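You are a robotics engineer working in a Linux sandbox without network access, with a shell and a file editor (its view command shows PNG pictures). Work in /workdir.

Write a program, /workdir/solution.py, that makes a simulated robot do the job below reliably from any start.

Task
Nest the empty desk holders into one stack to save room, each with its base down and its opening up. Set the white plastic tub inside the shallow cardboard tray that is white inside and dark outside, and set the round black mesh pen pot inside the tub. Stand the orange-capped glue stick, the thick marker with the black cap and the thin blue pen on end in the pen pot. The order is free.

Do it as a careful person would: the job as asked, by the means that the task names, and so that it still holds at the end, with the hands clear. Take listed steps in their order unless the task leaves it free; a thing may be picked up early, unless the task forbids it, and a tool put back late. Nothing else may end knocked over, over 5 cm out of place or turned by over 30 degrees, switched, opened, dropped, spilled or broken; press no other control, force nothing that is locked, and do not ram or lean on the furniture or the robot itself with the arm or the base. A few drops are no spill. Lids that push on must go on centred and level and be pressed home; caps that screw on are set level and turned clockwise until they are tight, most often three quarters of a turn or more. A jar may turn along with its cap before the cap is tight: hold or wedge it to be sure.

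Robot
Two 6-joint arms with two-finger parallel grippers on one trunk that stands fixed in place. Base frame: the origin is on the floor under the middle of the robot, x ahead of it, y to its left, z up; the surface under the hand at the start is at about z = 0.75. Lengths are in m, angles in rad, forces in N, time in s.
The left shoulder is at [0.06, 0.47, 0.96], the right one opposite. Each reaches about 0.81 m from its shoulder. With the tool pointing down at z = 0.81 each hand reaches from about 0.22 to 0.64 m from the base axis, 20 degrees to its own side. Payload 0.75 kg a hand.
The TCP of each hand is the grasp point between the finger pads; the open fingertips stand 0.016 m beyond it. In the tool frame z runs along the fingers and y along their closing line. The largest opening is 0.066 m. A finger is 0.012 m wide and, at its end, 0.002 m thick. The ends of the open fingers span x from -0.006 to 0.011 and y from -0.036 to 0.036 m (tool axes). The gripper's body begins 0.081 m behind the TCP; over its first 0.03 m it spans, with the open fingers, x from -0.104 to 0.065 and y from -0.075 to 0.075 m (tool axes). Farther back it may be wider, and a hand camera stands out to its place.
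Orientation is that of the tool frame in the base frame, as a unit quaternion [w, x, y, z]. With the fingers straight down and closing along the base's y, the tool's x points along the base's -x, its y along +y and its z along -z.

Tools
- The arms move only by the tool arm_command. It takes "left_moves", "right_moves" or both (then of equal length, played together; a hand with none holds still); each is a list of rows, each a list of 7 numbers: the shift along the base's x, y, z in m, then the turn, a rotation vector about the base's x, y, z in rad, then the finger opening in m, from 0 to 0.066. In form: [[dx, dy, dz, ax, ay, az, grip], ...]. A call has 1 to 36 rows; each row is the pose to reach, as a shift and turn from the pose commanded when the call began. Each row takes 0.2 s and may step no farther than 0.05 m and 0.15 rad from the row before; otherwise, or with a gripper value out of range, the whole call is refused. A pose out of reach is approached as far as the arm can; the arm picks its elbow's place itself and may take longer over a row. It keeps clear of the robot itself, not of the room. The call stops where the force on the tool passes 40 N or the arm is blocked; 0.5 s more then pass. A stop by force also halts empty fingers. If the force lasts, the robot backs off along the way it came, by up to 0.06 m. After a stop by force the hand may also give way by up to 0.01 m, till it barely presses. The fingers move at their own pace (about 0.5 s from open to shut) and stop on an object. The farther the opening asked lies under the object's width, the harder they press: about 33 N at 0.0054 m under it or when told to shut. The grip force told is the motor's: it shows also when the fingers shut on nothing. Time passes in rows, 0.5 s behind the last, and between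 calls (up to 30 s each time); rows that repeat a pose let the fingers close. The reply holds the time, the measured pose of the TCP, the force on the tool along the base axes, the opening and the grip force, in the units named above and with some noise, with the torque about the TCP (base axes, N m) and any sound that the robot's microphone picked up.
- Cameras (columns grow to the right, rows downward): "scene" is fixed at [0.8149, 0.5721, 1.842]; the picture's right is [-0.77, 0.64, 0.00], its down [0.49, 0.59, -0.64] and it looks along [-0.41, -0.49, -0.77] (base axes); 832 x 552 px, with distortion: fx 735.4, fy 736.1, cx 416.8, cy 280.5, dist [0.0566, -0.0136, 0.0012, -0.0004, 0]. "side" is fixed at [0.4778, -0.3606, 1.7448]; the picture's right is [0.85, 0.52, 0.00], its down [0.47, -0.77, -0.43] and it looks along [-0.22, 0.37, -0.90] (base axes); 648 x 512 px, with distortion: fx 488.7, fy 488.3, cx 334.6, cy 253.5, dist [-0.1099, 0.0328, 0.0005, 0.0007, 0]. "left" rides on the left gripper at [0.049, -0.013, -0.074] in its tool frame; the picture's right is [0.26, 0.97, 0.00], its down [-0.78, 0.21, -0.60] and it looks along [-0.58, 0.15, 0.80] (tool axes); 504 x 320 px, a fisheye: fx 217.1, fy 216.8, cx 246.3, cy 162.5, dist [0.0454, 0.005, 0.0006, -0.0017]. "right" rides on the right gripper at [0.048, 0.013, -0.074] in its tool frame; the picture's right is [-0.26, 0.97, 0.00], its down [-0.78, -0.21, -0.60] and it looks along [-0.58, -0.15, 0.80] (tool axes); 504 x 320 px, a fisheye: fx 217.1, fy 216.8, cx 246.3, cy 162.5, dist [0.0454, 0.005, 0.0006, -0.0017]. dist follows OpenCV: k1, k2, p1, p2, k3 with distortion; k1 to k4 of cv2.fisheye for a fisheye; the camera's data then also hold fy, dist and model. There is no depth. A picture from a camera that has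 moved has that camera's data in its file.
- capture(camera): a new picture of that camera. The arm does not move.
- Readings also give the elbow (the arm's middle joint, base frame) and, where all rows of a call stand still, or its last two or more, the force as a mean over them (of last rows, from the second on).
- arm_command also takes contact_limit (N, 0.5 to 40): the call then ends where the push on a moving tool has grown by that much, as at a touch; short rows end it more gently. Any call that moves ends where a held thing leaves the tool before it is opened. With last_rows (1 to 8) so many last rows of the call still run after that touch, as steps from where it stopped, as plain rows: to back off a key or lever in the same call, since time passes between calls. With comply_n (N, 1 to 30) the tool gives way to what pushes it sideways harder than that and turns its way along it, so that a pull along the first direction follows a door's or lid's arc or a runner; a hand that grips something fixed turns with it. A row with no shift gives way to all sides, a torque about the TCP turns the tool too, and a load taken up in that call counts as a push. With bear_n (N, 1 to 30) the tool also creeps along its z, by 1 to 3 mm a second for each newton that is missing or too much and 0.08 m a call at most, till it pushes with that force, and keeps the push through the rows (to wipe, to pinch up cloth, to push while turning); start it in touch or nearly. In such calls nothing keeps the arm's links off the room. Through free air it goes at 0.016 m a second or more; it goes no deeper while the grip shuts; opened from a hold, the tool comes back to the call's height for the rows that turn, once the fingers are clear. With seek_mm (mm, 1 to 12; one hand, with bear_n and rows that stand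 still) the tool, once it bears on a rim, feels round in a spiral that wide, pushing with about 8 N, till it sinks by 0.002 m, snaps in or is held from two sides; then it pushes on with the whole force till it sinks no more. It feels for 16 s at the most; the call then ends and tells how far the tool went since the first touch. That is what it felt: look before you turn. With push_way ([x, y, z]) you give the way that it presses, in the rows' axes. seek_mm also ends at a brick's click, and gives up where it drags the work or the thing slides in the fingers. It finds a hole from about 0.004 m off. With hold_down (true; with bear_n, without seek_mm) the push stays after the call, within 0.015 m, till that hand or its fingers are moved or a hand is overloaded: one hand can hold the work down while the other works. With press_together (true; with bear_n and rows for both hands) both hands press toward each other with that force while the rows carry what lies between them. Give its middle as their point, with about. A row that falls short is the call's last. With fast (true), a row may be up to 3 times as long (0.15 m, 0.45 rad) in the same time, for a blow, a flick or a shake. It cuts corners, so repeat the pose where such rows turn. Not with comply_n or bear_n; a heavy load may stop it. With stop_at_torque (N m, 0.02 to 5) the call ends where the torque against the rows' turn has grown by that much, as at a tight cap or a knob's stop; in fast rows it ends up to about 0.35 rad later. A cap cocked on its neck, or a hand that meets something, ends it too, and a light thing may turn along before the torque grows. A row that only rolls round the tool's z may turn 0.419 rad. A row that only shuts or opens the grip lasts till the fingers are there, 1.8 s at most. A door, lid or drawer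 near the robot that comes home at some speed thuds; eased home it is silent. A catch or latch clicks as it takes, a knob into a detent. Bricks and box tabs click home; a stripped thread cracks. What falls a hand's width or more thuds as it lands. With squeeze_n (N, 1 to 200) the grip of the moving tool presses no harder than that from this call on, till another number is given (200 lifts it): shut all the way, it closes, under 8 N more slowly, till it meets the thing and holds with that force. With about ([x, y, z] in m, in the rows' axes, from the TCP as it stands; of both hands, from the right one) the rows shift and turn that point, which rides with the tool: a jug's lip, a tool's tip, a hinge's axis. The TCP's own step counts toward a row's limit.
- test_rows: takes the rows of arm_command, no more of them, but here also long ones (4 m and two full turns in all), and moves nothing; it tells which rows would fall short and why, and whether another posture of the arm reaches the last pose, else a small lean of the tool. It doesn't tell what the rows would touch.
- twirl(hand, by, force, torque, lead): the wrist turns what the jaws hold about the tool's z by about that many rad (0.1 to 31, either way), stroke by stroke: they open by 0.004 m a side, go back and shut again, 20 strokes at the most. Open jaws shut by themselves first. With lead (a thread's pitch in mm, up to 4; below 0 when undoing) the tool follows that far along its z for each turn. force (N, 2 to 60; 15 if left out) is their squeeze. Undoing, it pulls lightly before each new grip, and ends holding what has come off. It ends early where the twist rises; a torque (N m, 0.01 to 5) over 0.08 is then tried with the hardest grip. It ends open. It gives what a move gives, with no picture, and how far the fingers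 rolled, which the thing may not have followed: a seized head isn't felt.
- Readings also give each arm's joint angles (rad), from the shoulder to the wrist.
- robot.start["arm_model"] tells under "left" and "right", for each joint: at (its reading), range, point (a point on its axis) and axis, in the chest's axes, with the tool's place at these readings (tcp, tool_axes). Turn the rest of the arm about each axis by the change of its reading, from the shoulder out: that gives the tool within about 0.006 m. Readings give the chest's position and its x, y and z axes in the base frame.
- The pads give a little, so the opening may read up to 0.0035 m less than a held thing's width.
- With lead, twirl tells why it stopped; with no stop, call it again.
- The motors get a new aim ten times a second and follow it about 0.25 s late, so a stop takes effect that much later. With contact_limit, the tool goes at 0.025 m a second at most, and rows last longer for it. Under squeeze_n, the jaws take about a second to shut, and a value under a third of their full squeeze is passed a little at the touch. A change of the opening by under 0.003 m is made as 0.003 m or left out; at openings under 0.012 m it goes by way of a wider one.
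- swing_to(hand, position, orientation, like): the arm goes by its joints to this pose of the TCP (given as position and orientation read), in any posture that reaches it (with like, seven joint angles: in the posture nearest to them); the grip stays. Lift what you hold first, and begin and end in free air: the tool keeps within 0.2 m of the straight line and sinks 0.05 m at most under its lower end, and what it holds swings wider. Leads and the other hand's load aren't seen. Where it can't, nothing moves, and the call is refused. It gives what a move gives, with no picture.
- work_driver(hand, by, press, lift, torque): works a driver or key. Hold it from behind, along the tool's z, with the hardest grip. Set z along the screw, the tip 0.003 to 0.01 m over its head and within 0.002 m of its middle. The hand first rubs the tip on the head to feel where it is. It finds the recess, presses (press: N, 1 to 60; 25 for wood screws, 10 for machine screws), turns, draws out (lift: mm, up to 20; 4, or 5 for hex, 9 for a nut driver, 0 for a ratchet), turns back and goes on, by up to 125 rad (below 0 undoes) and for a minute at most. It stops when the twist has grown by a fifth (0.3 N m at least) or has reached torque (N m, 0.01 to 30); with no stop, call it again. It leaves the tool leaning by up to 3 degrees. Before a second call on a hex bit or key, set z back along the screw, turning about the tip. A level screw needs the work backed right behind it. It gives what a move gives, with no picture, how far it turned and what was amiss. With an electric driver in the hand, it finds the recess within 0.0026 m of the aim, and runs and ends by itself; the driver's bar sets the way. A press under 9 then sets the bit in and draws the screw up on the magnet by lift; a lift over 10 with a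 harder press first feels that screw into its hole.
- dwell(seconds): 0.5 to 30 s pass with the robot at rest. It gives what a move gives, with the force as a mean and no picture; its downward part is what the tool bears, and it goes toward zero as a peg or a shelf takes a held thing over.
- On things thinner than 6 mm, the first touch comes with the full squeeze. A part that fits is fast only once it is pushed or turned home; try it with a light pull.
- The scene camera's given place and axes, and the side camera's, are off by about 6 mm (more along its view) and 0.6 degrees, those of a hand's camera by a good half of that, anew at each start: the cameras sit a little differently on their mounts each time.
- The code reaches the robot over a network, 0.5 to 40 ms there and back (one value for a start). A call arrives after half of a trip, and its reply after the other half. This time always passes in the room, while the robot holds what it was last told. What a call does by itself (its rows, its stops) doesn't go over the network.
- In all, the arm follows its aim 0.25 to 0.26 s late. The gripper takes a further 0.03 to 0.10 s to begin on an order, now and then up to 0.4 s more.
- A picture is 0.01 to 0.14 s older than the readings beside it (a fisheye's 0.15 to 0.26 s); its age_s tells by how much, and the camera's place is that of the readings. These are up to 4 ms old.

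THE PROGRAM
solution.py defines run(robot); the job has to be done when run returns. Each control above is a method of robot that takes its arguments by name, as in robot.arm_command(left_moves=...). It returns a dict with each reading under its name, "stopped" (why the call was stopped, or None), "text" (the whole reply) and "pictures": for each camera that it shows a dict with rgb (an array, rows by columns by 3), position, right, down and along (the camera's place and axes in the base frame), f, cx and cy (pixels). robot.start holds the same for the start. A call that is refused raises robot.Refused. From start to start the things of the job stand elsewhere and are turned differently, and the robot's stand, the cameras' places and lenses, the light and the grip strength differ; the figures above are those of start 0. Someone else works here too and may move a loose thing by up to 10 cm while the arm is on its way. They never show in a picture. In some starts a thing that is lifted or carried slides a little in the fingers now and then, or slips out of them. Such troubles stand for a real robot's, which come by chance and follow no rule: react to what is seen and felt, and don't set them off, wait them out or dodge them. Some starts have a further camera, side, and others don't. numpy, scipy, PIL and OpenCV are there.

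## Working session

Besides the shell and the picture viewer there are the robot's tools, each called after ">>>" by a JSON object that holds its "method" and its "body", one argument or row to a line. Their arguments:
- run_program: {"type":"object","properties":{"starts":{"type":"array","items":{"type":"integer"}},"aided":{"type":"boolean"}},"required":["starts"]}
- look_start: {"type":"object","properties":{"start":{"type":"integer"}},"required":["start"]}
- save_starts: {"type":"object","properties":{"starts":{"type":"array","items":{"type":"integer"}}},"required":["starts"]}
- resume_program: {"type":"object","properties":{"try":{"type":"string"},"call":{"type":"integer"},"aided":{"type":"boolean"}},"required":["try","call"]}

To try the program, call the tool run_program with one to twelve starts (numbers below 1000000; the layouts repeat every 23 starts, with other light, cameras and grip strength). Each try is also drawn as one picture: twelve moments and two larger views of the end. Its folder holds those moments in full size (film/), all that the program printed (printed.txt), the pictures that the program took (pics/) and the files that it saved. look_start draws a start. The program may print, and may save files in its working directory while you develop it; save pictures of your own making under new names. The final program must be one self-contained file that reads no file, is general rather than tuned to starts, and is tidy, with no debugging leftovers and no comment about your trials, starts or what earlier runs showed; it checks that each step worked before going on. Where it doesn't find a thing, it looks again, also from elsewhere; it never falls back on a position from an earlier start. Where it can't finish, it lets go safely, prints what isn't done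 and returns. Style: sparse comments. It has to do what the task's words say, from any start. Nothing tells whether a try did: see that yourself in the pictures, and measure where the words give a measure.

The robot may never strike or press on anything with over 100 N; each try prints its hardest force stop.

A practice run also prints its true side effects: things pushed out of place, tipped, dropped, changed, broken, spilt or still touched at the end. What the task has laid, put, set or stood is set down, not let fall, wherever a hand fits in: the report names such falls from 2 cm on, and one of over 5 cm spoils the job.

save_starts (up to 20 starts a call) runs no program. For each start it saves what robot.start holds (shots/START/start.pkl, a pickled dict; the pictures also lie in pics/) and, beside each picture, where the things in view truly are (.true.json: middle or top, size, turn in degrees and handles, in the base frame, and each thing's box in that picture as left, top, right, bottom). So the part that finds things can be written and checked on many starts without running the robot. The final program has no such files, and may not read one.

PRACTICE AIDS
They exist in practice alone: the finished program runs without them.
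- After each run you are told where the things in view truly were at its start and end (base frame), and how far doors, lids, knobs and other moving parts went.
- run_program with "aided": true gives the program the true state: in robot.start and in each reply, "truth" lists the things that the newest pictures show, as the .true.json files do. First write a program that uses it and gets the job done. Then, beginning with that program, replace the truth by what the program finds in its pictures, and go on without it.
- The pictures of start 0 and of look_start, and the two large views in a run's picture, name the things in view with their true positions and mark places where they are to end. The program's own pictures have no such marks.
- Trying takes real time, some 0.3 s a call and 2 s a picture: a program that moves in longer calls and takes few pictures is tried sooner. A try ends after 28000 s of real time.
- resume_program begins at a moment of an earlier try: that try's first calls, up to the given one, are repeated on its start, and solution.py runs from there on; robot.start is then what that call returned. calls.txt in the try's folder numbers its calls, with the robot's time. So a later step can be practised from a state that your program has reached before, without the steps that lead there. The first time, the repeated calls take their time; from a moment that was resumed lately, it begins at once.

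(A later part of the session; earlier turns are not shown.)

>>> {"method": "run_program", "body": {
  "starts": [126,127,128,129,130,131,132,133,134,135,136,137]
}}

```text
start 126: the program ran to its end; ended at 582 s after 278 calls; force stops 0; side effects: none; picture: runs/022_start126/film.png
truly, at the start (base frame, m): white tub middle [0.427, -0.348, 0.8], turned -178.0 degrees; cardboard tray top [0.423, -0.097, 0.751], turned -88.0 degrees; pen pot middle [0.214, 0.208, 0.799], turned -90.0 degrees; white tub top [0.427, -0.348, 0.753], turned -178.0 degrees; glue stick middle [0.311, 0.157, 0.798], turned -113.0 degrees; pen pot top [0.214, 0.208, 0.754], turned -90.0 degrees; marker pen middle [0.541, 0.104, 0.759], turned -6.0 degrees; pen middle [0.336, 0.279, 0.755], turned -142.0 degrees; loose job slip middle [0.257, 0.395, 0.751], its own corners [[0.22, 0.447, 0.75], [0.22, 0.342, 0.75], [0.294, 0.342, 0.75], [0.294, 0.447, 0.75]], 100% lying open; paper scrap middle [0.4, -0.542, 0.752], turned 162.0 degrees; ink pad middle [0.411, 0.412, 0.757], turned -86.0 degrees; paper scrap middle [0.418, -0.495, 0.752], turned -179.0 degrees; paper scrap middle [0.424, -0.534, 0.753], turned -169.0 degrees; paper scrap middle [0.42, -0.557, 0.751], turned -128.0 degrees; rubber stamp middle [0.445, 0.304, 0.789], turned -98.0 degrees; ink pad lid middle [0.485, 0.417, 0.755], turned to 178.0 degrees (shut 0.0, open 178.0)
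truly, at the end (base frame, m): white tub middle [0.377, -0.063, 0.802], turned -180.0 degrees; cardboard tray top [0.423, -0.097, 0.751], turned -88.0 degrees; pen pot middle [0.336, -0.065, 0.804], turned -140.0 degrees; white tub top [0.377, -0.063, 0.754], turned -180.0 degrees; glue stick middle [0.342, -0.074, 0.807], turned -154.0 degrees; pen pot top [0.336, -0.065, 0.759], turned -140.0 degrees; marker pen middle [0.338, -0.045, 0.826], turned -111.0 degrees; pen middle [0.308, -0.068, 0.829], turned 168.0 degrees; paper scrap middle [0.4, -0.542, 0.752], turned 162.0 degrees; paper scrap middle [0.418, -0.495, 0.752], turned -179.0 degrees; paper scrap middle [0.424, -0.534, 0.753], turned -169.0 degrees; paper scrap middle [0.42, -0.557, 0.751], turned -128.0 degrees; loose job slip middle [0.257, 0.395, 0.751], its own corners [[0.22, 0.447, 0.75], [0.22, 0.342, 0.75], [0.294, 0.342, 0.75], [0.294, 0.447, 0.75]], 100% lying open; ink pad middle [0.411, 0.412, 0.757], turned -86.0 degrees; ink pad lid middle [0.485, 0.417, 0.755], turned to 178.0 degrees (shut 0.0, open 178.0); rubber stamp middle [0.445, 0.304, 0.789], turned -98.0 degrees
truly, parts that move: ink pad lid turns from 0 (shut) to 178 (open) degrees: 178 at the start, 178 to 178 on the way, 178 at the end; stapler arm turns from 0 (shut) to 5 (open) degrees: -0 at the start, -0 to -0 on the way, -0 at the end; staple carrier turns from 0 (shut) to 10 (open) degrees: -0 at the start, -0 to -0 on the way, -0 at the end; punch lever turns from 0 (shut) to 17 (open) degrees: -0 at the start, -0 to -0 on the way, -0 at the end; punch pins slides from 0 (shut) to 9 (open) mm: -0 at the start, -0 to -0 on the way, -0 at the end

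start 127: the program ran to its end; ended at 500 s after 242 calls; force stops 0; side effects: none; picture: runs/022_start127/film.png
truly, at the start (base frame, m): white tub middle [0.397, -0.293, 0.8], turned 178.0 degrees; cardboard tray top [0.436, -0.094, 0.751], turned -92.0 degrees; pen pot middle [0.325, 0.151, 0.799], turned 59.0 degrees; white tub top [0.397, -0.293, 0.753], turned 178.0 degrees; glue stick middle [0.459, 0.078, 0.798], turned -10.0 degrees; pen pot top [0.325, 0.151, 0.754], turned 59.0 degrees; marker pen middle [0.565, 0.076, 0.759], turned -5.0 degrees; pen middle [0.354, 0.304, 0.755], turned -123.0 degrees; cardboard tray middle [0.428, -0.091, 0.773], turned -92.0 degrees; rubber stamp middle [0.488, 0.304, 0.789], turned -102.0 degrees; paper scrap middle [0.402, -0.456, 0.752], turned 176.0 degrees; slip pad middle [0.604, 0.199, 0.754], turned -87.0 degrees; paper scrap middle [0.404, -0.495, 0.753], turned -173.0 degrees; paper scrap middle [0.38, -0.501, 0.752], turned 157.0 degrees; paper scrap middle [0.398, -0.518, 0.751], turned -133.0 degrees; ink pad middle [0.463, 0.414, 0.757], turned -90.0 degrees
truly, at the end (base frame, m): white tub middle [0.39, -0.056, 0.802], turned 177.0 degrees; cardboard tray top [0.436, -0.094, 0.751], turned -93.0 degrees; pen pot middle [0.352, -0.057, 0.804], turned 57.0 degrees; white tub top [0.39, -0.056, 0.754], turned 177.0 degrees; glue stick middle [0.362, -0.069, 0.807], turned -29.0 degrees; pen pot top [0.352, -0.057, 0.759], turned 57.0 degrees; marker pen middle [0.332, -0.05, 0.826], turned -107.0 degrees; pen middle [0.345, -0.061, 0.818], turned -116.0 degrees; paper scrap middle [0.38, -0.501, 0.752], turned 157.0 degrees; paper scrap middle [0.398, -0.518, 0.751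], turned -133.0 degrees; paper scrap middle [0.404, -0.495, 0.753], turned -173.0 degrees; loose job slip middle [0.309, 0.444, 0.751], its own corners [[0.277, 0.499, 0.75], [0.268, 0.394, 0.75], [0.342, 0.388, 0.75], [0.35, 0.493, 0.75]], 100% lying open; paper scrap middle [0.402, -0.456, 0.752], turned 176.0 degrees; ink pad middle [0.463, 0.414, 0.757], turned -90.0 degrees; stapler arm middle [0.563, -0.601, 0.79], turned to -0.0 degrees (shut 0.0, open 5.0); staple carrier middle [0.563, -0.602, 0.778], turned to -0.0 degrees (shut 0.0, open 10.0)
truly, parts that move: ink pad lid turns from 0 (shut) to 178 (open) degrees: 178 at the start, 178 to 178 on the way, 178 at the end; stapler arm turns from 0 (shut) to 5 (open) degrees: -0 at the start, -0 to -0 on the way, -0 at the end; staple magazine slides from 0 (shut) to 60 (open) mm: 0 at the start, 0 to 0 on the way, 0 at the end; staple carrier turns from 0 (shut) to 10 (open) degrees: -0 at the start, -0 to -0 on the way, -0 at the end; punch lever turns from 0 (shut) to 17 (open) degrees: -0 at the start, -0 to -0 on the way, -0 at the end; punch pins slides from 0 (shut) to 9 (open) mm: -0 at the start, -0 to -0 on the way, -0 at the end

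start 128: the program ran to its end; ended at 644 s after 272 calls; force stops 0; side effects: none; picture: runs/022_start128/film.png
truly, at the start (base frame, m): white tub middle [0.472, -0.224, 0.8], turned -163.0 degrees; cardboard tray top [0.421, 0.043, 0.751], turned -83.0 degrees; pen pot middle [0.222, 0.354, 0.799], turned -135.0 degrees; white tub top [0.472, -0.224, 0.753], turned -163.0 degrees; glue stick middle [0.253, 0.188, 0.798], turned -126.0 degrees; pen pot top [0.222, 0.354, 0.754], turned -135.0 degrees; marker pen middle [0.453, 0.261, 0.759], turned 118.0 degrees; pen middle [0.402, 0.367, 0.755], turned -178.0 degrees; rubber stamp middle [0.407, 0.444, 0.789], turned -93.0 degrees; paper scrap middle [0.459, -0.43, 0.751], turned -123.0 degrees; paper scrap middle [0.438, -0.417, 0.752], turned 167.0 degrees; paper scrap middle [0.461, -0.407, 0.753], turned -164.0 degrees; third printed page middle [0.362, -0.822, 0.75], its own corners [[0.449, -0.633, 0.75], [0.235, -0.658, 0.75], [0.275, -1.011, 0.754], [0.489, -0.987, 0.752]], 100% lying open; second printed page middle [0.364, -0.824, 0.751], its own corners [[0.454, -0.635, 0.75], [0.239, -0.658, 0.75], [0.275, -1.012, 0.754], [0.49, -0.99, 0.752]], 100% lying open; first printed page middle [0.364, -0.825, 0.751], its own corners [[0.452, -0.636, 0.751], [0.237, -0.66, 0.751], [0.276, -1.013, 0.755], [0.49, -0.99, 0.753]], 100% lying open; slip pad middle [0.539, 0.359, 0.754], turned -78.0 degrees
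truly, at the end (base frame, m): white tub middle [0.372, 0.044, 0.802], turned -172.0 degrees; cardboard tray top [0.421, 0.043, 0.751], turned -83.0 degrees; pen pot middle [0.373, 0.041, 0.804], turned -110.0 degrees; white tub top [0.372, 0.044, 0.754], turned -172.0 degrees; glue stick middle [0.253, 0.188, 0.798], turned -126.0 degrees; pen pot top [0.373, 0.041, 0.759], turned -110.0 degrees; marker pen middle [0.374, 0.036, 0.82], turned -81.0 degrees; pen middle [0.357, 0.03, 0.821], turned -73.0 degrees; rubber stamp middle [0.407, 0.444, 0.789], turned -93.0 degrees; ink pad middle [0.364, 0.548, 0.757], turned -81.0 degrees; loose job slip middle [0.214, 0.504, 0.751], its own corners [[0.172, 0.553, 0.75], [0.181, 0.448, 0.75], [0.255, 0.455, 0.75], [0.246, 0.559, 0.75]], 100% lying open; ink pad lid middle [0.438, 0.56, 0.755], turned to 178.0 degrees (shut 0.0, open 178.0); paper scrap middle [0.438, -0.417, 0.752], turned 167.0 degrees; paper scrap middle [0.459, -0.43, 0.751], turned -123.0 degrees; paper scrap middle [0.461, -0.407, 0.753], turned -164.0 degrees; paper scrap middle [0.453, -0.369, 0.752], turned -174.0 degrees
truly, parts that move: stapler arm turns from 0 (shut) to 5 (open) degrees: -0 at the start, -0 to -0 on the way, -0 at the end; ink pad lid turns from 0 (shut) to 178 (open) degrees: 178 at the start, 178 to 178 on the way, 178 at the end; punch lever turns from 0 (shut) to 17 (open) degrees: -0 at the start, -0 to -0 on the way, -0 at the end; staple magazine slides from 0 (shut) to 60 (open) mm: 0 at the start, 0 to 0 on the way, 0 at the end; staple carrier turns from 0 (shut) to 10 (open) degrees: -0 at the start, -0 to -0 on the way, -0 at the end; punch pins slides from 0 (shut) to 9 (open) mm: -0 at the start, -0 to -0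 on the way, -0 at the end
Setback: the glue stick isn't where it was.
Setback: the glue stick isn't where it was.
Setback: the glue stick isn't where it was.
Setback: the glue stick isn't where it was.
Setback: the glue stick isn't where it was.
Setback: the glue stick isn't where it was.
Setback: the glue stick is out of reach.
Setback: the glue stick is out of reach.
Setback: the glue stick is out of reach.
Setback: the glue stick is out of reach.
Setback: the glue stick is out of reach.
Setback: the glue stick is out of reach.
Not done: the glue stick isn't seen in the pen pot.

start 129: the program ran to its end; ended at 540 s after 255 calls; force stops 0; side effects: none; picture: runs/022_start129/film.png
truly, at the start (base frame, m): white tub middle [0.425, -0.259, 0.8], turned -180.0 degrees; cardboard tray top [0.454, -0.059, 0.751], turned -90.0 degrees; pen pot middle [0.239, 0.192, 0.799], turned -114.0 degrees; white tub top [0.425, -0.259, 0.753], turned -180.0 degrees; glue stick middle [0.409, 0.143, 0.798], turned -137.0 degrees; pen pot top [0.239, 0.192, 0.754], turned -114.0 degrees; marker pen middle [0.547, 0.144, 0.759], turned 7.0 degrees; pen middle [0.435, 0.229, 0.755], turned -141.0 degrees; cardboard tray middle [0.445, -0.056, 0.773], turned -90.0 degrees; rubber stamp middle [0.487, 0.341, 0.789], turned -100.0 degrees; loose job slip middle [0.301, 0.428, 0.751], its own corners [[0.266, 0.481, 0.75], [0.263, 0.376, 0.75], [0.337, 0.374, 0.75], [0.34, 0.479, 0.75]], 100% lying open; slip pad middle [0.608, 0.242, 0.754], turned -85.0 degrees; ink pad middle [0.456, 0.45, 0.757], turned -88.0 degrees; ink pad lid middle [0.531, 0.453, 0.755], turned to 178.0 degrees (shut 0.0, open 178.0); loose order slip middle [0.612,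 0.414, 0.75], its own corners [[0.573, 0.466, 0.75], [0.576, 0.361, 0.75], [0.65, 0.362, 0.75], [0.647, 0.467, 0.75]], 100% lying open
truly, at the end (base frame, m): white tub middle [0.407, -0.021, 0.802], turned -180.0 degrees; cardboard tray top [0.454, -0.058, 0.751], turned -90.0 degrees; pen pot middle [0.369, -0.021, 0.804], turned -89.0 degrees; white tub top [0.407, -0.021, 0.754], turned -180.0 degrees; glue stick middle [0.386, -0.029, 0.807], turned -142.0 degrees; pen pot top [0.369, -0.021, 0.759], turned -89.0 degrees; marker pen middle [0.37, -0.04, 0.825], turned 125.0 degrees; pen middle [0.359, -0.021, 0.818], turned -123.0 degrees; loose job slip middle [0.301, 0.428, 0.751], its own corners [[0.266, 0.481, 0.75], [0.263, 0.376, 0.75], [0.337, 0.374, 0.75], [0.34, 0.479, 0.75]], 100% lying open; paper scrap middle [0.417, -0.513, 0.752], turned 160.0 degrees; paper scrap middle [0.437, -0.528, 0.751], turned -130.0 degrees; paper scrap middle [0.441, -0.506, 0.753], turned -171.0 degrees; paper scrap middle [0.437, -0.467, 0.752], turned 179.0 degrees; ink pad middle [0.456, 0.45, 0.757], turned -88.0 degrees; rubber stamp middle [0.487, 0.341, 0.789], turned -100.0 degrees; ink pad lid middle [0.531, 0.453, 0.755], turned to 178.0 degrees (shut 0.0, open 178.0)
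truly, parts that move: ink pad lid turns from 0 (shut) to 178 (open) degrees: 178 at the start, 178 to 178 on the way, 178 at the end; stapler arm turns from 0 (shut) to 5 (open) degrees: -0 at the start, -0 to -0 on the way, -0 at the end; staple magazine slides from 0 (shut) to 60 (open) mm: 0 at the start, 0 to 0 on the way, 0 at the end; staple carrier turns from 0 (shut) to 10 (open) degrees: -0 at the start, -0 to -0 on the way, -0 at the end; punch lever turns from 0 (shut) to 17 (open) degrees: -0 at the start, -0 to -0 on the way, -0 at the end; punch pins slides from 0 (shut) to 9 (open) mm: -0 at the start, -0 to -0 on the way, -0 at the end
Setback: the glue stick isn't where it was.

start 130: the program ran to its end; ended at 515 s after 243 calls; force stops 0; side effects: none; picture: runs/022_start130/film.png
truly, at the start (base frame, m): white tub middle [0.489, -0.259, 0.8], turned -12.0 degrees; cardboard tray top [0.504, -0.007, 0.751], turned -92.0 degrees; pen pot middle [0.255, 0.238, 0.799], turned -158.0 degrees; white tub top [0.489, -0.259, 0.753], turned -12.0 degrees; glue stick middle [0.427, 0.307, 0.798], turned 91.0 degrees; pen pot top [0.255, 0.238, 0.754], turned -158.0 degrees; marker pen middle [0.633, 0.164, 0.759], turned 174.0 degrees; pen middle [0.518, 0.252, 0.755], turned 140.0 degrees; cardboard tray middle [0.496, -0.004, 0.773], turned -92.0 degrees; rubber stamp middle [0.552, 0.392, 0.789], turned -102.0 degrees; loose job slip middle [0.369, 0.472, 0.751], its own corners [[0.336, 0.527, 0.75], [0.329, 0.422, 0.75], [0.403, 0.417, 0.75], [0.41, 0.522, 0.75]], 100% lying open; slip pad middle [0.669, 0.288, 0.754], turned -87.0 degrees; ink pad middle [0.525, 0.501, 0.757], turned -90.0 degrees; paper scrap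 middle [0.473, -0.427, 0.752], turned 177.0 degrees
truly, at the end (base frame, m): white tub middle [0.457, -0.004, 0.802], turned -1.0 degrees; cardboard tray top [0.504, -0.007, 0.751], turned -92.0 degrees; pen pot middle [0.421, 0.007, 0.804], turned 166.0 degrees; white tub top [0.457, -0.004, 0.754], turned -1.0 degrees; glue stick middle [0.428, -0.004, 0.807], turned 90.0 degrees; pen pot top [0.421, 0.007, 0.759], turned 166.0 degrees; marker pen middle [0.422, 0.026, 0.826], turned -88.0 degrees; pen middle [0.413, -0.016, 0.823], turned -35.0 degrees; loose job slip middle [0.369, 0.472, 0.751], its own corners [[0.336, 0.527, 0.75], [0.329, 0.422, 0.75], [0.403, 0.417, 0.75], [0.41, 0.522, 0.75]], 100% lying open; paper scrap middle [0.451, -0.472, 0.752], turned 158.0 degrees; paper scrap middle [0.47, -0.488, 0.751], turned -132.0 degrees; paper scrap middle [0.476, -0.466, 0.753], turned -173.0 degrees; paper scrap middle [0.473, -0.427, 0.752], turned 177.0 degrees; ink pad middle [0.525, 0.501, 0.757], turned -90.0 degrees; rubber stamp middle [0.552, 0.392, 0.789], turned -102.0 degrees; ink pad lid middle [0.6, 0.502, 0.755], turned to 178.0 degrees (shut 0.0, open 178.0)
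truly, parts that move: ink pad lid turns from 0 (shut) to 178 (open) degrees: 178 at the start, 178 to 178 on the way, 178 at the end; stapler arm turns from 0 (shut) to 5 (open) degrees: -0 at the start, -0 to -0 on the way, -0 at the end; staple carrier turns from 0 (shut) to 10 (open) degrees: -0 at the start, -0 to -0 on the way, -0 at the end; punch lever turns from 0 (shut) to 17 (open) degrees: -0 at the start, -0 to -0 on the way, -0 at the end; punch pins slides from 0 (shut) to 9 (open) mm: -0 at the start, -0 to -0 on the way, -0 at the end

start 131: the program ran to its end; ended at 514 s after 244 calls; force stops 0; side effects: none; picture: runs/022_start131/film.png
truly, at the start (base frame, m): white tub middle [0.474, -0.259, 0.8], turned 163.0 degrees; cardboard tray top [0.494, 0.006, 0.751], turned -89.0 degrees; pen pot middle [0.378, 0.231, 0.799], turned 176.0 degrees; white tub top [0.474, -0.259, 0.753], turned 163.0 degrees; glue stick middle [0.423, 0.323, 0.798], turned 21.0 degrees; pen pot top [0.378, 0.231, 0.754], turned 176.0 degrees; marker pen middle [0.533, 0.233, 0.759], turned 100.0 degrees; pen middle [0.476, 0.345, 0.755], turned 88.0 degrees; cardboard tray middle [0.485, 0.009, 0.773], turned -89.0 degrees; rubber stamp middle [0.525, 0.406, 0.789], turned -99.0 degrees; loose job slip middle [0.339, 0.466, 0.751], its own corners [[0.303, 0.519, 0.75], [0.301, 0.414, 0.75], [0.375, 0.412, 0.75], [0.377, 0.517, 0.75]], 100% lying open; slip pad middle [0.646, 0.308, 0.754], turned -84.0 degrees; ink pad middle [0.494, 0.515, 0.757], turned -87.0 degrees; ink pad lid middle [0.568, 0.518, 0.755], turned to 178.0 degrees (shut 0.0, open 178.0); loose order slip middle [0.649, 0.454, 0.75], its own corners [[0.611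, 0.505, 0.75], [0.614, 0.4, 0.75], [0.688, 0.402, 0.75], [0.685, 0.507, 0.75]], 100% lying open
truly, at the end (base frame, m): white tub middle [0.448, 0.008, 0.802], turned -179.0 degrees; cardboard tray top [0.494, 0.006, 0.751], turned -89.0 degrees; pen pot middle [0.412, 0.004, 0.804], turned 135.0 degrees; glue stick middle [0.423, -0.003, 0.807], turned -24.0 degrees; pen pot top [0.412, 0.004, 0.759], turned 135.0 degrees; marker pen middle [0.393, 0.0, 0.826], turned -83.0 degrees; pen middle [0.391, 0.014, 0.826], turned 25.0 degrees; loose job slip middle [0.339, 0.466, 0.751], its own corners [[0.303, 0.519, 0.75], [0.301, 0.414, 0.75], [0.375, 0.412, 0.75], [0.377, 0.517, 0.75]], 100% lying open; paper scrap middle [0.46, -0.474, 0.752], turned 161.0 degrees; ink pad middle [0.494, 0.515, 0.757], turned -87.0 degrees; paper scrap middle [0.479, -0.49, 0.751], turned -130.0 degrees; paper scrap middle [0.484, -0.467, 0.753], turned -170.0 degrees; paper scrap middle [0.479, -0.428, 0.752], turned 179.0 degrees; rubber stamp middle [0.525, 0.406, 0.789], turned -99.0 degrees; ink pad lid middle [0.568, 0.518, 0.755], turned to 178.0 degrees (shut 0.0, open 178.0)
truly, parts that move: ink pad lid turns from 0 (shut) to 178 (open) degrees: 178 at the start, 178 to 178 on the way, 178 at the end; staple magazine slides from 0 (shut) to 60 (open) mm: 0 at the start, 0 to 0 on the way, 0 at the end; stapler arm turns from 0 (shut) to 5 (open) degrees: -0 at the start, -0 to -0 on the way, -0 at the end; staple carrier turns from 0 (shut) to 10 (open) degrees: -0 at the start, -0 to -0 on the way, -0 at the end; punch lever turns from 0 (shut) to 17 (open) degrees: -0 at the start, -0 to -0 on the way, -0 at the end

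start 132: the program ran to its end; ended at 574 s after 275 calls; force stops 0; side effects: none; picture: runs/022_start132/film.png
truly, at the start (base frame, m): white tub middle [0.426, -0.28, 0.8], turned 169.0 degrees; cardboard tray top [0.424, -0.022, 0.751], turned -91.0 degrees; pen pot middle [0.318, 0.217, 0.799], turned -112.0 degrees; white tub top [0.426, -0.28, 0.753], turned 169.0 degrees; glue stick middle [0.451, 0.174, 0.798], turned -158.0 degrees; pen pot top [0.318, 0.217, 0.754], turned -112.0 degrees; marker pen middle [0.571, 0.172, 0.759], turned -4.0 degrees; pen middle [0.329, 0.318, 0.755], turned -23.0 degrees; cardboard tray middle [0.416, -0.019, 0.773], turned -91.0 degrees; rubber stamp middle [0.468, 0.377, 0.789], turned -101.0 degrees; slip pad middle [0.586, 0.274, 0.754], turned -86.0 degrees; loose job slip middle [0.284, 0.433, 0.751], its own corners [[0.25, 0.488, 0.75], [0.244, 0.383, 0.75], [0.318, 0.379, 0.75], [0.324, 0.483, 0.75]], 100% lying open; ink pad middle [0.441, 0.487, 0.757], turned -89.0 degrees; loose order slip middle [0.594, 0.411, 0.75], its own corners [[0.557, 0.464, 0.75], [0.557, 0.359, 0.75], [0.631, 0.358, 0.75], [0.631, 0.463, 0.75]], 100% lying open; ink pad lid middle [0.515, 0.488, 0.755], turned to 178.0 degrees (shut 0.0, open 178.0)
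truly, at the end (base frame, m): white tub middle [0.396, -0.017, 0.802], turned -180.0 degrees; cardboard tray top [0.424, -0.022, 0.751], turned -91.0 degrees; pen pot middle [0.36, -0.022, 0.804], turned -105.0 degrees; white tub top [0.396, -0.017, 0.754], turned -180.0 degrees; glue stick middle [0.364, -0.041, 0.807], turned 164.0 degrees; pen pot top [0.36, -0.022, 0.759], turned -105.0 degrees; marker pen middle [0.362, -0.009, 0.826], turned -107.0 degrees; pen middle [0.34, -0.026, 0.83], turned 56.0 degrees; loose job slip middle [0.284, 0.433, 0.751], its own corners [[0.25, 0.488, 0.75], [0.244, 0.383, 0.75], [0.318, 0.379, 0.75], [0.324, 0.483, 0.75]], 100% lying open; paper scrap middle [0.375, -0.51, 0.752], turned 159.0 degrees; paper scrap middle [0.394, -0.526, 0.751], turned -132.0 degrees; paper scrap middle [0.399, -0.504, 0.753], turned -172.0 degrees; paper scrap middle [0.396, -0.465, 0.752], turned 178.0 degrees; ink pad middle [0.441, 0.487, 0.757], turned -89.0 degrees; rubber stamp middle [0.468, 0.377, 0.789], turned -101.0 degrees; ink pad lid middle [0.515, 0.488, 0.755], turned to 178.0 degrees (shut 0.0, open 178.0)
truly, parts that move: ink pad lid turns from 0 (shut) to 178 (open) degrees: 178 at the start, 178 to 178 on the way, 178 at the end; stapler arm turns from 0 (shut) to 5 (open) degrees: -0 at the start, -0 to -0 on the way, -0 at the end; staple carrier turns from 0 (shut) to 10 (open) degrees: -0 at the start, -0 to -0 on the way, -0 at the end; punch lever turns from 0 (shut) to 17 (open) degrees: -0 at the start, -0 to -0 on the way, -0 at the end; staple magazine slides from 0 (shut) to 60 (open) mm: 0 at the start, 0 to 0 on the way, 0 at the end; punch pins slides from 0 (shut) to 9 (open) mm: -0 at the start, -0 to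 -0 on the way, -0 at the end
Setback: the pen pot slipped out of the fingers.

start 133: the program ran to its end; ended at 563 s after 275 calls; force stops 0; side effects: none; picture: runs/022_start133/film.png
truly, at the start (base frame, m): white tub middle [0.444, -0.325, 0.8], turned 172.0 degrees; cardboard tray top [0.538, -0.072, 0.751], turned 87.0 degrees; pen pot middle [0.283, 0.141, 0.799], turned -17.0 degrees; white tub top [0.444, -0.325, 0.753], turned 172.0 degrees; glue stick middle [0.511, 0.186, 0.798], turned -176.0 degrees; pen pot top [0.283, 0.141, 0.754], turned -17.0 degrees; marker pen middle [0.616, 0.112, 0.759], turned 18.0 degrees; pen middle [0.462, 0.243, 0.755], turned -13.0 degrees; cardboard tray middle [0.546, -0.075, 0.773], turned 87.0 degrees; rubber stamp middle [0.546, 0.321, 0.789], turned -104.0 degrees; loose job slip middle [0.367, 0.419, 0.751], its own corners [[0.336, 0.475, 0.75], [0.325, 0.371, 0.75], [0.398, 0.363, 0.75], [0.409, 0.467, 0.75]], 100% lying open; slip pad middle [0.659, 0.213, 0.754], turned -89.0 degrees; ink pad middle [0.523, 0.432, 0.757], turned -92.0 degrees
truly, at the end (base frame, m): white tub middle [0.51, -0.039, 0.802], turned 179.0 degrees; cardboard tray top [0.538, -0.072, 0.751], turned 87.0 degrees; pen pot middle [0.473, -0.038, 0.804], turned 91.0 degrees; white tub top [0.51, -0.039, 0.754], turned 179.0 degrees; glue stick middle [0.481, -0.052, 0.807], turned 133.0 degrees; pen pot top [0.473, -0.038, 0.759], turned 91.0 degrees; marker pen middle [0.47, -0.027, 0.826], turned -120.0 degrees; pen middle [0.468, -0.063, 0.827], turned 136.0 degrees; paper scrap middle [0.413, -0.528, 0.752], turned 156.0 degrees; paper scrap middle [0.437, -0.522, 0.753], turned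 -175.0 degrees; paper scrap middle [0.431, -0.544, 0.751], turned -134.0 degrees; paper scrap middle [0.436, -0.483, 0.752], turned 175.0 degrees; loose job slip middle [0.367, 0.419, 0.751], its own corners [[0.336, 0.475, 0.75], [0.325, 0.371, 0.75], [0.398, 0.363, 0.75], [0.409, 0.467, 0.75]], 100% lying open; ink pad middle [0.523, 0.432, 0.757], turned -92.0 degrees; stapler arm middle [0.593, -0.632, 0.79], turned to -0.0 degrees (shut 0.0, open 5.0); staple magazine middle [0.594, -0.616, 0.774], slid to 0.0 (shut 0.0, open 0.06)
truly, parts that move: ink pad lid turns from 0 (shut) to 178 (open) degrees: 178 at the start, 178 to 178 on the way, 178 at the end; stapler arm turns from 0 (shut) to 5 (open) degrees: -0 at the start, -0 to -0 on the way, -0 at the end; staple carrier turns from 0 (shut) to 10 (open) degrees: -0 at the start, -0 to -0 on the way, -0 at the end; punch lever turns from 0 (shut) to 17 (open) degrees: -0 at the start, -0 to -0 on the way, -0 at the end; punch pins slides from 0 (shut) to 9 (open) mm: -0 at the start, -0 to -0 on the way, -0 at the end; staple magazine slides from 0 (shut) to 60 (open) mm: 0 at the start, 0 to 0 on the way, 0 at the end

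start 134: the program ran to its end; ended at 537 s after 260 calls; force stops 0; side effects: none; picture: runs/022_start134/film.png
truly, at the start (base frame, m): white tub middle [0.405, -0.237, 0.8], turned -180.0 degrees; cardboard tray top [0.434, -0.037, 0.751], turned -90.0 degrees; pen pot middle [0.337, 0.176, 0.799], turned -6.0 degrees; white tub top [0.405, -0.237, 0.753], turned -180.0 degrees; glue stick middle [0.423, 0.228, 0.798], turned 121.0 degrees; pen pot top [0.337, 0.176, 0.754], turned -6.0 degrees; marker pen middle [0.563, 0.146, 0.759], turned 7.0 degrees; pen middle [0.328, 0.312, 0.755], turned 142.0 degrees; cardboard tray middle [0.425, -0.034, 0.773], turned -90.0 degrees; rubber stamp middle [0.466, 0.364, 0.789], turned -100.0 degrees; slip pad middle [0.587, 0.264, 0.754], turned -85.0 degrees; loose job slip middle [0.28, 0.456, 0.751], its own corners [[0.245, 0.51, 0.75], [0.242, 0.405, 0.75], [0.316, 0.403, 0.75], [0.319, 0.508, 0.75]], 100% lying open; ink pad middle [0.435, 0.472, 0.757], turned -88.0 degrees
truly, at the end (base frame, m): white tub middle [0.388, -0.031, 0.802], turned 179.0 degrees; cardboard tray top [0.434, -0.035, 0.751], turned -90.0 degrees; pen pot middle [0.348, -0.033, 0.804], turned 10.0 degrees; white tub top [0.388, -0.031, 0.754], turned 179.0 degrees; glue stick middle [0.352, -0.049, 0.807], turned 94.0 degrees; pen pot top [0.348, -0.033, 0.759], turned 10.0 degrees; marker pen middle [0.346, -0.024, 0.826], turned -119.0 degrees; pen middle [0.334, -0.055, 0.826], turned 117.0 degrees; loose job slip middle [0.28, 0.456, 0.751], its own corners [[0.245, 0.51, 0.75], [0.242, 0.405, 0.75], [0.316, 0.403, 0.75], [0.319, 0.508, 0.75]], 100% lying open; paper scrap middle [0.399, -0.484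, 0.752], turned 160.0 degrees; ink pad middle [0.435, 0.472, 0.757], turned -88.0 degrees; paper scrap middle [0.418, -0.499, 0.751], turned -130.0 degrees; paper scrap middle [0.423, -0.477, 0.753], turned -170.0 degrees; paper scrap middle [0.418, -0.438, 0.752], turned 179.0 degrees; rubber stamp middle [0.466, 0.364, 0.789], turned -100.0 degrees; ink pad lid middle [0.509, 0.475, 0.755], turned to 178.0 degrees (shut 0.0, open 178.0)
truly, parts that move: ink pad lid turns from 0 (shut) to 178 (open) degrees: 178 at the start, 178 to 178 on the way, 178 at the end; stapler arm turns from 0 (shut) to 5 (open) degrees: -0 at the start, -0 to -0 on the way, -0 at the end; staple magazine slides from 0 (shut) to 60 (open) mm: 0 at the start, 0 to 0 on the way, 0 at the end; staple carrier turns from 0 (shut) to 10 (open) degrees: -0 at the start, -0 to -0 on the way, -0 at the end; punch lever turns from 0 (shut) to 17 (open) degrees: -0 at the start, -0 to -0 on the way, -0 at the end; punch pins slides from 0 (shut) to 9 (open) mm: -0 at the start, -0 to -0 on the way, -0 at the end
Setback: the blue pen isn't where it was.

start 135: the program ran to its end; ended at 504 s after 245 calls; force stops 0; side effects: none; picture: runs/022_start135/film.png
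truly, at the start (base frame, m): white tub middle [0.474, -0.262, 0.8], turned -11.0 degrees; cardboard tray top [0.497, -0.009, 0.751], turned -89.0 degrees; pen pot middle [0.244, 0.254, 0.799], turned -140.0 degrees; white tub top [0.474, -0.262, 0.753], turned -11.0 degrees; glue stick middle [0.448, 0.153, 0.798], turned -154.0 degrees; pen pot top [0.244, 0.254, 0.754], turned -140.0 degrees; marker pen middle [0.527, 0.283, 0.759], turned 35.0 degrees; pen middle [0.393, 0.34, 0.755], turned 84.0 degrees; cardboard tray middle [0.489, -0.006, 0.773], turned -89.0 degrees; rubber stamp middle [0.525, 0.392, 0.789], turned -99.0 degrees; loose job slip middle [0.339, 0.472, 0.751], its own corners [[0.303, 0.525, 0.75], [0.301, 0.42, 0.75], [0.375, 0.419, 0.75], [0.377, 0.524, 0.75]], 100% lying open; ink pad middle [0.493, 0.5, 0.757], turned -87.0 degrees; slip pad middle [0.647, 0.294, 0.754], turned -84.0 degrees
truly, at the end (base frame, m): white tub middle [0.45, -0.005, 0.802], turned 1.0 degrees; cardboard tray top [0.497, -0.009, 0.751], turned -89.0 degrees; pen pot middle [0.411, 0.0, 0.804], turned -125.0 degrees; white tub top [0.45, -0.005, 0.754], turned 1.0 degrees; glue stick middle [0.421, -0.009, 0.807], turned -162.0 degrees; pen pot top [0.411, 0.0, 0.759], turned -125.0 degrees; marker pen middle [0.404, 0.017, 0.826], turned -88.0 degrees; pen middle [0.384, -0.013, 0.829], turned -172.0 degrees; loose job slip middle [0.339, 0.472, 0.751], its own corners [[0.303, 0.525, 0.75], [0.301, 0.42, 0.75], [0.375, 0.419, 0.75], [0.377, 0.524, 0.75]], 100% lying open; paper scrap middle [0.467, -0.467, 0.752], turned 161.0 degrees; ink pad middle [0.493, 0.5, 0.757], turned -87.0 degrees; paper scrap middle [0.487, -0.482, 0.751], turned -129.0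 degrees; paper scrap middle [0.491, -0.459, 0.753], turned -170.0 degrees; paper scrap middle [0.487, -0.421, 0.752], turned 180.0 degrees; rubber stamp middle [0.525, 0.392, 0.789], turned -99.0 degrees; ink pad lid middle [0.567, 0.504, 0.755], turned to 178.0 degrees (shut 0.0, open 178.0)
truly, parts that move: ink pad lid turns from 0 (shut) to 178 (open) degrees: 178 at the start, 178 to 178 on the way, 178 at the end; stapler arm turns from 0 (shut) to 5 (open) degrees: -0 at the start, -0 to -0 on the way, -0 at the end; staple magazine slides from 0 (shut) to 60 (open) mm: 0 at the start, 0 to 0 on the way, 0 at the end; staple carrier turns from 0 (shut) to 10 (open) degrees: -0 at the start, -0 to -0 on the way, -0 at the end; punch lever turns from 0 (shut) to 17 (open) degrees: -0 at the start, -0 to -0 on the way, -0 at the end

start 136: the program ran to its end; ended at 526 s after 245 calls; force stops 0; side effects: none; picture: runs/022_start136/film.png
truly, at the start (base frame, m): white tub middle [0.396, -0.232, 0.8], turned 177.0 degrees; cardboard tray top [0.438, -0.034, 0.751], turned -93.0 degrees; pen pot middle [0.284, 0.286, 0.799], turned -136.0 degrees; white tub top [0.396, -0.232, 0.753], turned 177.0 degrees; glue stick middle [0.407, 0.287, 0.798], turned 12.0 degrees; pen pot top [0.284, 0.286, 0.754], turned -136.0 degrees; marker pen middle [0.548, 0.131, 0.759], turned -12.0 degrees; pen middle [0.457, 0.224, 0.755], turned 3.0 degrees; cardboard tray middle [0.43, -0.031, 0.773], turned -93.0 degrees; rubber stamp middle [0.497, 0.363, 0.789], turned -103.0 degrees; loose job slip middle [0.316, 0.423, 0.751], its own corners [[0.284, 0.479, 0.75], [0.274, 0.374, 0.75], [0.347, 0.367, 0.75], [0.357, 0.472, 0.75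]], 100% lying open; ink pad middle [0.474, 0.474, 0.757], turned -91.0 degrees; ink pad lid middle [0.548, 0.472, 0.755], turned to 178.0 degrees (shut 0.0, open 178.0); slip pad middle [0.611, 0.256, 0.754], turned -88.0 degrees; loose order slip middle [0.624, 0.389, 0.75], its own corners [[0.589, 0.443, 0.75], [0.585, 0.338, 0.75], [0.659, 0.335, 0.75], [0.663, 0.44, 0.75]], 100% lying open
truly, at the end (base frame, m): white tub middle [0.39, -0.028, 0.802], turned 175.0 degrees; cardboard tray top [0.438, -0.034, 0.751], turned -93.0 degrees; pen pot middle [0.353, -0.028, 0.804], turned 172.0 degrees; white tub top [0.39, -0.028, 0.754], turned 175.0 degrees; glue stick middle [0.354, -0.041, 0.807], turned -9.0 degrees; pen pot top [0.353, -0.028, 0.759], turned 172.0 degrees; marker pen middle [0.353, -0.009, 0.826], turned -94.0 degrees; pen middle [0.325, -0.027, 0.829], turned -23.0 degrees; paper scrap middle [0.37, -0.523, 0.752], turned 157.0 degrees; paper scrap middle [0.394, -0.517, 0.753], turned -174.0 degrees; paper scrap middle [0.388, -0.54, 0.751], turned -134.0 degrees; paper scrap middle [0.393, -0.479, 0.752], turned 175.0 degrees; loose job slip middle [0.316, 0.423, 0.751], its own corners [[0.284, 0.479, 0.75], [0.274, 0.374, 0.75], [0.347, 0.367, 0.75], [0.357, 0.472, 0.75]], 100% lying open; ink pad middle [0.474, 0.474, 0.757], turned -91.0 degrees; stapler arm middle [0.551, -0.626, 0.79], turned to -0.0 degrees (shut 0.0, open 5.0); rubber stamp middle [0.497, 0.363, 0.789], turned -103.0 degrees
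truly, parts that move: ink pad lid turns from 0 (shut) to 178 (open) degrees: 178 at the start, 178 to 178 on the way, 178 at the end; stapler arm turns from 0 (shut) to 5 (open) degrees: -0 at the start, -0 to -0 on the way, -0 at the end; staple magazine slides from 0 (shut) to 60 (open) mm: 0 at the start, 0 to 0 on the way, 0 at the end; staple carrier turns from 0 (shut) to 10 (open) degrees: -0 at the start, -0 to -0 on the way, -0 at the end; punch lever turns from 0 (shut) to 17 (open) degrees: -0 at the start, -0 to -0 on the way, -0 at the end; punch pins slides from 0 (shut) to 9 (open) mm: -0 at the start, -0 to -0 on the way, -0 at the end

start 137: the program ran to its end; ended at 561 s after 272 calls; force stops 0; side effects: none; picture: runs/022_start137/film.png
truly, at the start (base frame, m): white tub middle [0.305, -0.337, 0.8], turned -7.0 degrees; cardboard tray top [0.437, -0.055, 0.751], turned -90.0 degrees; pen pot middle [0.328, 0.156, 0.799], turned 20.0 degrees; white tub top [0.305, -0.337, 0.753], turned -7.0 degrees; glue stick middle [0.519, 0.254, 0.798], turned -129.0 degrees; pen pot top [0.328, 0.156, 0.754], turned 20.0 degrees; marker pen middle [0.547, 0.135, 0.759], turned -180.0 degrees; pen middle [0.343, 0.311, 0.755], turned 154.0 degrees; loose job slip middle [0.286, 0.414, 0.751], its own corners [[0.251, 0.468, 0.75], [0.247, 0.363, 0.75], [0.321, 0.361, 0.75], [0.325, 0.466, 0.75]], 100% lying open; paper scrap middle [0.4, -0.526, 0.752], turned 160.0 degrees; paper scrap middle [0.42, -0.48, 0.752], turned 179.0 degrees; paper scrap middle [0.424, -0.519, 0.753], turned -171.0 degrees; paper scrap middle [0.419, -0.542, 0.751], turned -130.0 degrees; ink pad middle [0.441, 0.454, 0.757], turned -88.0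 degrees; rubber stamp middle [0.471, 0.345, 0.789], turned -100.0 degrees; ink pad lid middle [0.515, 0.457, 0.755], turned to 178.0 degrees (shut 0.0, open 178.0)
truly, at the end (base frame, m): white tub middle [0.388, -0.033, 0.802], turned 0.0 degrees; cardboard tray top [0.437, -0.055, 0.751], turned -90.0 degrees; pen pot middle [0.347, -0.035, 0.804], turned 20.0 degrees; white tub top [0.388, -0.033, 0.754], turned 0.0 degrees; glue stick middle [0.358, -0.056, 0.807], turned -170.0 degrees; pen pot top [0.347, -0.035, 0.759], turned 20.0 degrees; marker pen middle [0.361, -0.017, 0.826], turned 51.0 degrees; pen middle [0.352, -0.037, 0.817], turned -179.0 degrees; paper scrap middle [0.4, -0.526, 0.752], turned 160.0 degrees; paper scrap middle [0.424, -0.519, 0.753], turned -171.0 degrees; paper scrap middle [0.419, -0.542, 0.751], turned -130.0 degrees; paper scrap middle [0.42, -0.48, 0.752], turned 179.0 degrees; loose job slip middle [0.286, 0.414, 0.751], its own corners [[0.251, 0.468, 0.75], [0.247, 0.363, 0.75], [0.321, 0.361, 0.75], [0.325, 0.466, 0.75]], 100% lying open; ink pad middle [0.441, 0.454, 0.757], turned -88.0 degrees; rubber stamp middle [0.471, 0.345, 0.789], turned -100.0 degrees; ink pad lid middle [0.515, 0.457, 0.755], turned to 178.0 degrees (shut 0.0, open 178.0)
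truly, parts that move: ink pad lid turns from 0 (shut) to 178 (open) degrees: 178 at the start, 178 to 178 on the way, 178 at the end; stapler arm turns from 0 (shut) to 5 (open) degrees: -0 at the start, -0 to -0 on the way, -0 at the end; staple magazine slides from 0 (shut) to 60 (open) mm: 0 at the start, 0 to 0 on the way, 0 at the end; staple carrier turns from 0 (shut) to 10 (open) degrees: -0 at the start, -0 to -0 on the way, -0 at the end; punch lever turns from 0 (shut) to 17 (open) degrees: -0 at the start, -0 to -0 on the way, -0 at the end; punch pins slides from 0 (shut) to 9 (open) mm: -0 at the start, -0 to -0 on the way, -0 at the end
Setback: the fingers missed the marker.
```

```bash
cd /workdir; grep -n "survey" -A8 runs/022_start128/dbg.txt | cut -c1-150 | head -12; awk '/fetch === pen pot/{f=1} f' runs/022_start128/dbg.txt | cut -c1-130 | head -75
```

```text
18: 32 survey 
19-      cardboard tray @[403  44 773] lean 0 sup 2.16/2.21
20-      white tub @[ 463 -223  800] lean 1 sup 3.07/3.08
21-      pen pot @[214 354 799] lean 0 sup 0.64/1.00
22-      glue stick @[245 189 799] lean 0 sup 1.47/1.91
23-      marker @[445 260 758] lean 90 sup 8.23/8.58
24-      blue pen @[393 366 754] lean 90 sup 7.95/8.91
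25-      clutter [[400, 452, 824], [657, 314, 816], [702, 287, 824], [708, 257, 816], [714, 221, 816]] stamp None 
26- 32   fetch === white tub
 69   fetch === pen pot
 69    best_grasp 0.3 [241 381 838] h136 t0 camhi 
 70    go l [241 381 898] h136 t0 camhi e[-1 -1  3] 0.4d w45.9 
 71    track True pen pot @[212 356 799] lean 0 sup 0.48/0.79 
 71    best_grasp 0.8 [239 384 838] h-69 t0 camlow 
 72    slide l [239 384 876] h-69 t0 camlow e[ 1 -1 -1] 0.5d w45.9 
 73    track True pen pot @[212 357 799] lean 0 sup 0.46/0.74 
 73    best_grasp 0.5 [239 384 838] h76 t0 camhi 
 74    slide l [239 384 868] h76 t0 camhi e[ 0  1 -1] 0.4d w45.9 
 79    advance l [239 384 838] h76 t0 camhi e[1 0 1] 0.2d w45.9 lag[0, 0, -1, 0, 1] 
 81    slide l [249 385 878] h144 t0 camhi e[0 0 1] 0.4d w3.1 
 82    go r [374 -83 991] h90 t45 camlow e[-2  1 -2] 0.7d w66.0 
 83    go l [367  82 972] h-140 t0 camhi e[ 1  0 -3] 0.4d w3.1 
 85     track True white tub @[363  43 802] lean 0 sup 0.73/0.84 
 85    inspect True pen pot @[359  44 931] lean 2 sup 0.56/0.96 hold [  4 -39  38] [0.02, 0.02, -1.0] 
 86    slide l [373  80 955] h131 t2 camhi e[-1 -1 -3] 0.6d w3.1 
 88     track True white tub @[364  42 802] lean 0 sup 0.72/0.81 
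 88    inspect True pen pot @[360  42 913] lean 1 sup 0.70/1.06 hold [  6 -39  37] [0.03, 0.04, -1.0] 
 89    slide l [374  78 953] h119 t3 camhi e[ 1  0 -3] 0.4d w3.1 
 95    advance l [374  78 851] h119 t3 camhi e[ 0  1 -2] 0.6d w3.1 lag[-2, -2, -3, 0, -2, -2] 
 98    advance l [374  78 819] h119 t3 camhi e[ 2 -2 26] 0.7d w3.1 TOUCH lag[1, 7] 
100     track True white tub @[363  42 802] lean 0 sup 0.63/0.72 
100    inspect True pen pot @[365  39 805] lean 1 sup 1.02/1.26 hold [  6 -39  37] [0.01, 0.06, -1.0] 
102    review ===
103     go r [ 300 -520 1080] h0 t0 camlow e[-1  0 -1] 0.4d w66.0 
104     go l [ 316   95 1030] h-40 t15 camlow e[1 0 0] 0.1d w66.0 
106     go l [ 431  154 1003] h-115 t30 camlow e[0 1 2] 0.5d w66.0 
108     go l [313 215 962] h-70 t45 camlow e[ 0  0 -2] 0.5d w66.0 
110     go l [ 235    5 1003] h20 t30 camlow e[0 0 1] 0.5d w66.0 
111     track True cardboard tray @[401  43 773] lean 0 sup 1.55/1.60 
111     track True white tub @[362  43 802] lean 0 sup 3.09/3.21 
111     track True pen pot @[363  42 803] lean 1 sup 2.93/3.81 
111   fetch === glue stick
111    best_grasp 3.0 [244 188 845] h-75 t0 camlow 
112    go l [244 188 905] h-75 t0 camlow e[0 0 1] 0.5d w55.8 
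113    track False glue stick @[244 188 799] lean 0 sup 0.16/0.67 
114    TROUBLE fetch the glue stick isn't where it was
114   find glue stick
115    go l [ 258  182 1041] h36 t0 camhi e[ 0  0 -2] 0.3d w66.0 
117    go l [ 176  159 1030] h33 t15 camlow e[ 0 -2  1] 0.2d w66.0 
119    go l [ 154  286 1003] h-42 t30 camlow e[ 0  1 -4] 0.9d w66.0 
121    go l [ 284  315 1003] h-102 t30 camlow e[-2 -1  1] 0.8d w66.0 
122     track True cardboard tray @[401  45 773] lean 0 sup 1.66/1.71 
122     track True white tub @[362  43 802] lean 1 sup 2.34/2.50 
122     track True pen pot @[362  43 804] lean 1 sup 2.60/3.20 
122    seek True glue stick @[244 188 799] lean 0 sup 2.01/3.28 
122   find glue stick @[244 188 799] lean 0 sup 2.01/3.28 
122   fetch === glue stick
122    best_grasp 2.9 [244 188 846] h-52 t0 camlow 
123    go l [244 188 906] h-52 t0 camlow e[1 0 0] 0.6d w55.8 
124    track False glue stick @[244 188 799] lean 0 sup 0.16/0.67 
125    TROUBLE fetch the glue stick isn't where it was
125   find glue stick
126    go l [ 256  197 1041] h94 t0 camhi e[ 0 -1 -1] 0.5d w66.0 
128    go l [ 362  250 1003] h-147 t30 camlow e[2 0 0] 0.1d w66.0 
130    go l [ 111  194 1003] h3 t30 camlow e[ 0  1 -2] 0.6d w66.0 
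132    go l [ 154  286 1003] h-42 t30 camlow e[-1 -1  0] 0.3d w66.0 
133     track True cardboard tray @[401  44 773] lean 0 sup 1.81/1.97 
133     track True white tub @[362  44 802] lean 0 sup 2.48/2.55 
133     track True pen pot @[362  44 804] lean 1 sup 2.26/2.75 
133    seek True glue stick @[243 188 799] lean 1 sup 2.20/3.25 
133   find glue stick @[243 188 799] lean 1 sup 2.20/3.25 
133   fetch === glue stick
133    best_grasp 2.8 [243 188 846] h-72 t1 camlow 
134    go l [243 189 906] h-72 t1 camlow e[ 0 -1  2] 0.5d w55.8 
135    track False glue stick @[243 188 799] lean 1 sup 0.26/0.66 
136    TROUBLE fetch the glue stick isn't where it was
136   find glue stick
137    go l [ 253  200 1041] h102 t0 camhi e[0 1 4] 0.7d w66.0 
139    go l [ 342  278 1003] h-132 t30 camlow e[ 0 -1  0] 0.6d w66.0 
142    go l [ 125  127 1003] h33 t30 camlow e[0 0 0] 0.5d w66.0 
144    go l [ 131  260 1003] h-27 t30 camlow e[0 0 0] 0.6d w66.0 
145     track True cardboard tray @[400  44 773] lean 0 sup 1.36/1.47 
145     track True white tub @[362  43 802] lean 0 sup 2.39/2.48 
145     track True pen pot @[362  43 803] lean 0 sup 2.37/2.88 
```

```bash
cd /workdir; awk '/fetch === marker/{f=1} f' runs/022_start137/dbg.txt | cut -c1-130 | head -40
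```

```text
154   fetch === marker
154    best_grasp 2.1 [483 135 773] h-13 t36 camlow 
155    go l [483 144 832] h-13 t36 camlow e[0 1 0] 0.5d w39.2 
156    track True marker @[536 132 758] lean 90 sup 0.98/1.00 
156    best_grasp 2.4 [483 134 773] h-13 t36 camlow 
157    slide l [483 140 811] h-13 t36 camlow e[1 1 2] 0.4d w39.2 
158    track True marker @[537 132 758] lean 90 sup 0.96/1.00 
158    best_grasp 2.5 [485 134 773] h-13 t36 camlow 
159    slide l [485 139 803] h-13 t36 camlow e[ 0 -2  2] 0.4d w39.2 
161    advance l [485 135 781] h-13 t36 camlow e[ 1 -3  4] 0.8d w39.2 lag[4, 4] 
164    advance l [485 131 753] h-13 t36 camlow e[ 3 -1 24] 1.5d w39.2 TOUCH lag[4, 5] 
167    TROUBLE fetch the fingers missed the marker
167   find marker
168    go r [ 300 -520 1080] h0 t0 camlow e[-1  1 -2] 0.4d w65.9 
169    go l [ 466  151 1030] h-5 t15 camlow e[-1  1 -2] 0.2d w65.9 
171    go l [ 528  265 1003] h-80 t30 camlow e[ 1 -1 -2] 0.4d w65.9 
173    go l [365  67 962] h25 t45 camlow e[ 1  1 -2] 0.4d w65.9 
175    go l [370 208 962] h-20 t45 camlow e[0 0 0] 0.6d w65.9 
176     track True cardboard tray @[413 -52 773] lean 0 sup 1.59/1.59 
176     track True white tub @[372 -31 802] lean 0 sup 1.44/1.52 
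176    seek True marker @[537 121 758] lean 90 sup 3.57/4.00 
176   find marker @[537 121 758] lean 90 sup 3.57/4.00 
176   fetch === marker
176    best_grasp 3.1 [484 126 775] h-40 t27 camlow 
177    go l [484 145 832] h-40 t27 camlow e[ 1 -1  3] 0.3d w40.0 
178    track True marker @[538 121 758] lean 90 sup 0.95/1.00 
178    best_grasp 3.3 [486 126 775] h-39 t27 camlow 
179    slide l [486 137 811] h-39 t27 camlow e[-1  2  0] 0.2d w40.0 
180    track True marker @[539 120 758] lean 90 sup 0.96/1.00 
180    best_grasp 3.2 [486 125 775] h-39 t27 camlow 
181    slide l [486 135 804] h-39 t27 camlow e[-1 -2  1] 0.2d w40.0 
183    advance l [486 128 783] h-39 t27 camlow e[1 0 2] 0.6d w40.0 lag[3, 2] 
187    advance l [486 119 756] h-39 t27 camlow e[ 2  3 17] 0.9d w40.0 TOUCH lag[1, 2, 5] 
189    slide l [488 122 813] h-39 t28 camlow e[0 0 1] 0.4d w16.6 
190    go r [ 211    3 1011] h-16 t45 camlow e[ 0 -1  0] 0.4d w65.9 
192    go l [ 340   -5 1008] h-107 t68 camhi e[ 2 -1 -3] 0.6d w16.6 
195     go r [ 312 -144 1011] h74 t45 camlow e[-1 -1 -3] 0.3d w65.9 
196     track True pen pot @[329 -34 804] lean 0 sup 1.48/1.71 
196    inspect True marker @[335 -22 957] lean 1 sup 1.03/1.45 hold [-39   2  34] [0.93, -0.02, -0.35] 
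197    slide l [342  -5 990] h-107 t69 camhi e[-1  0  2] 0.2d w16.6 
```

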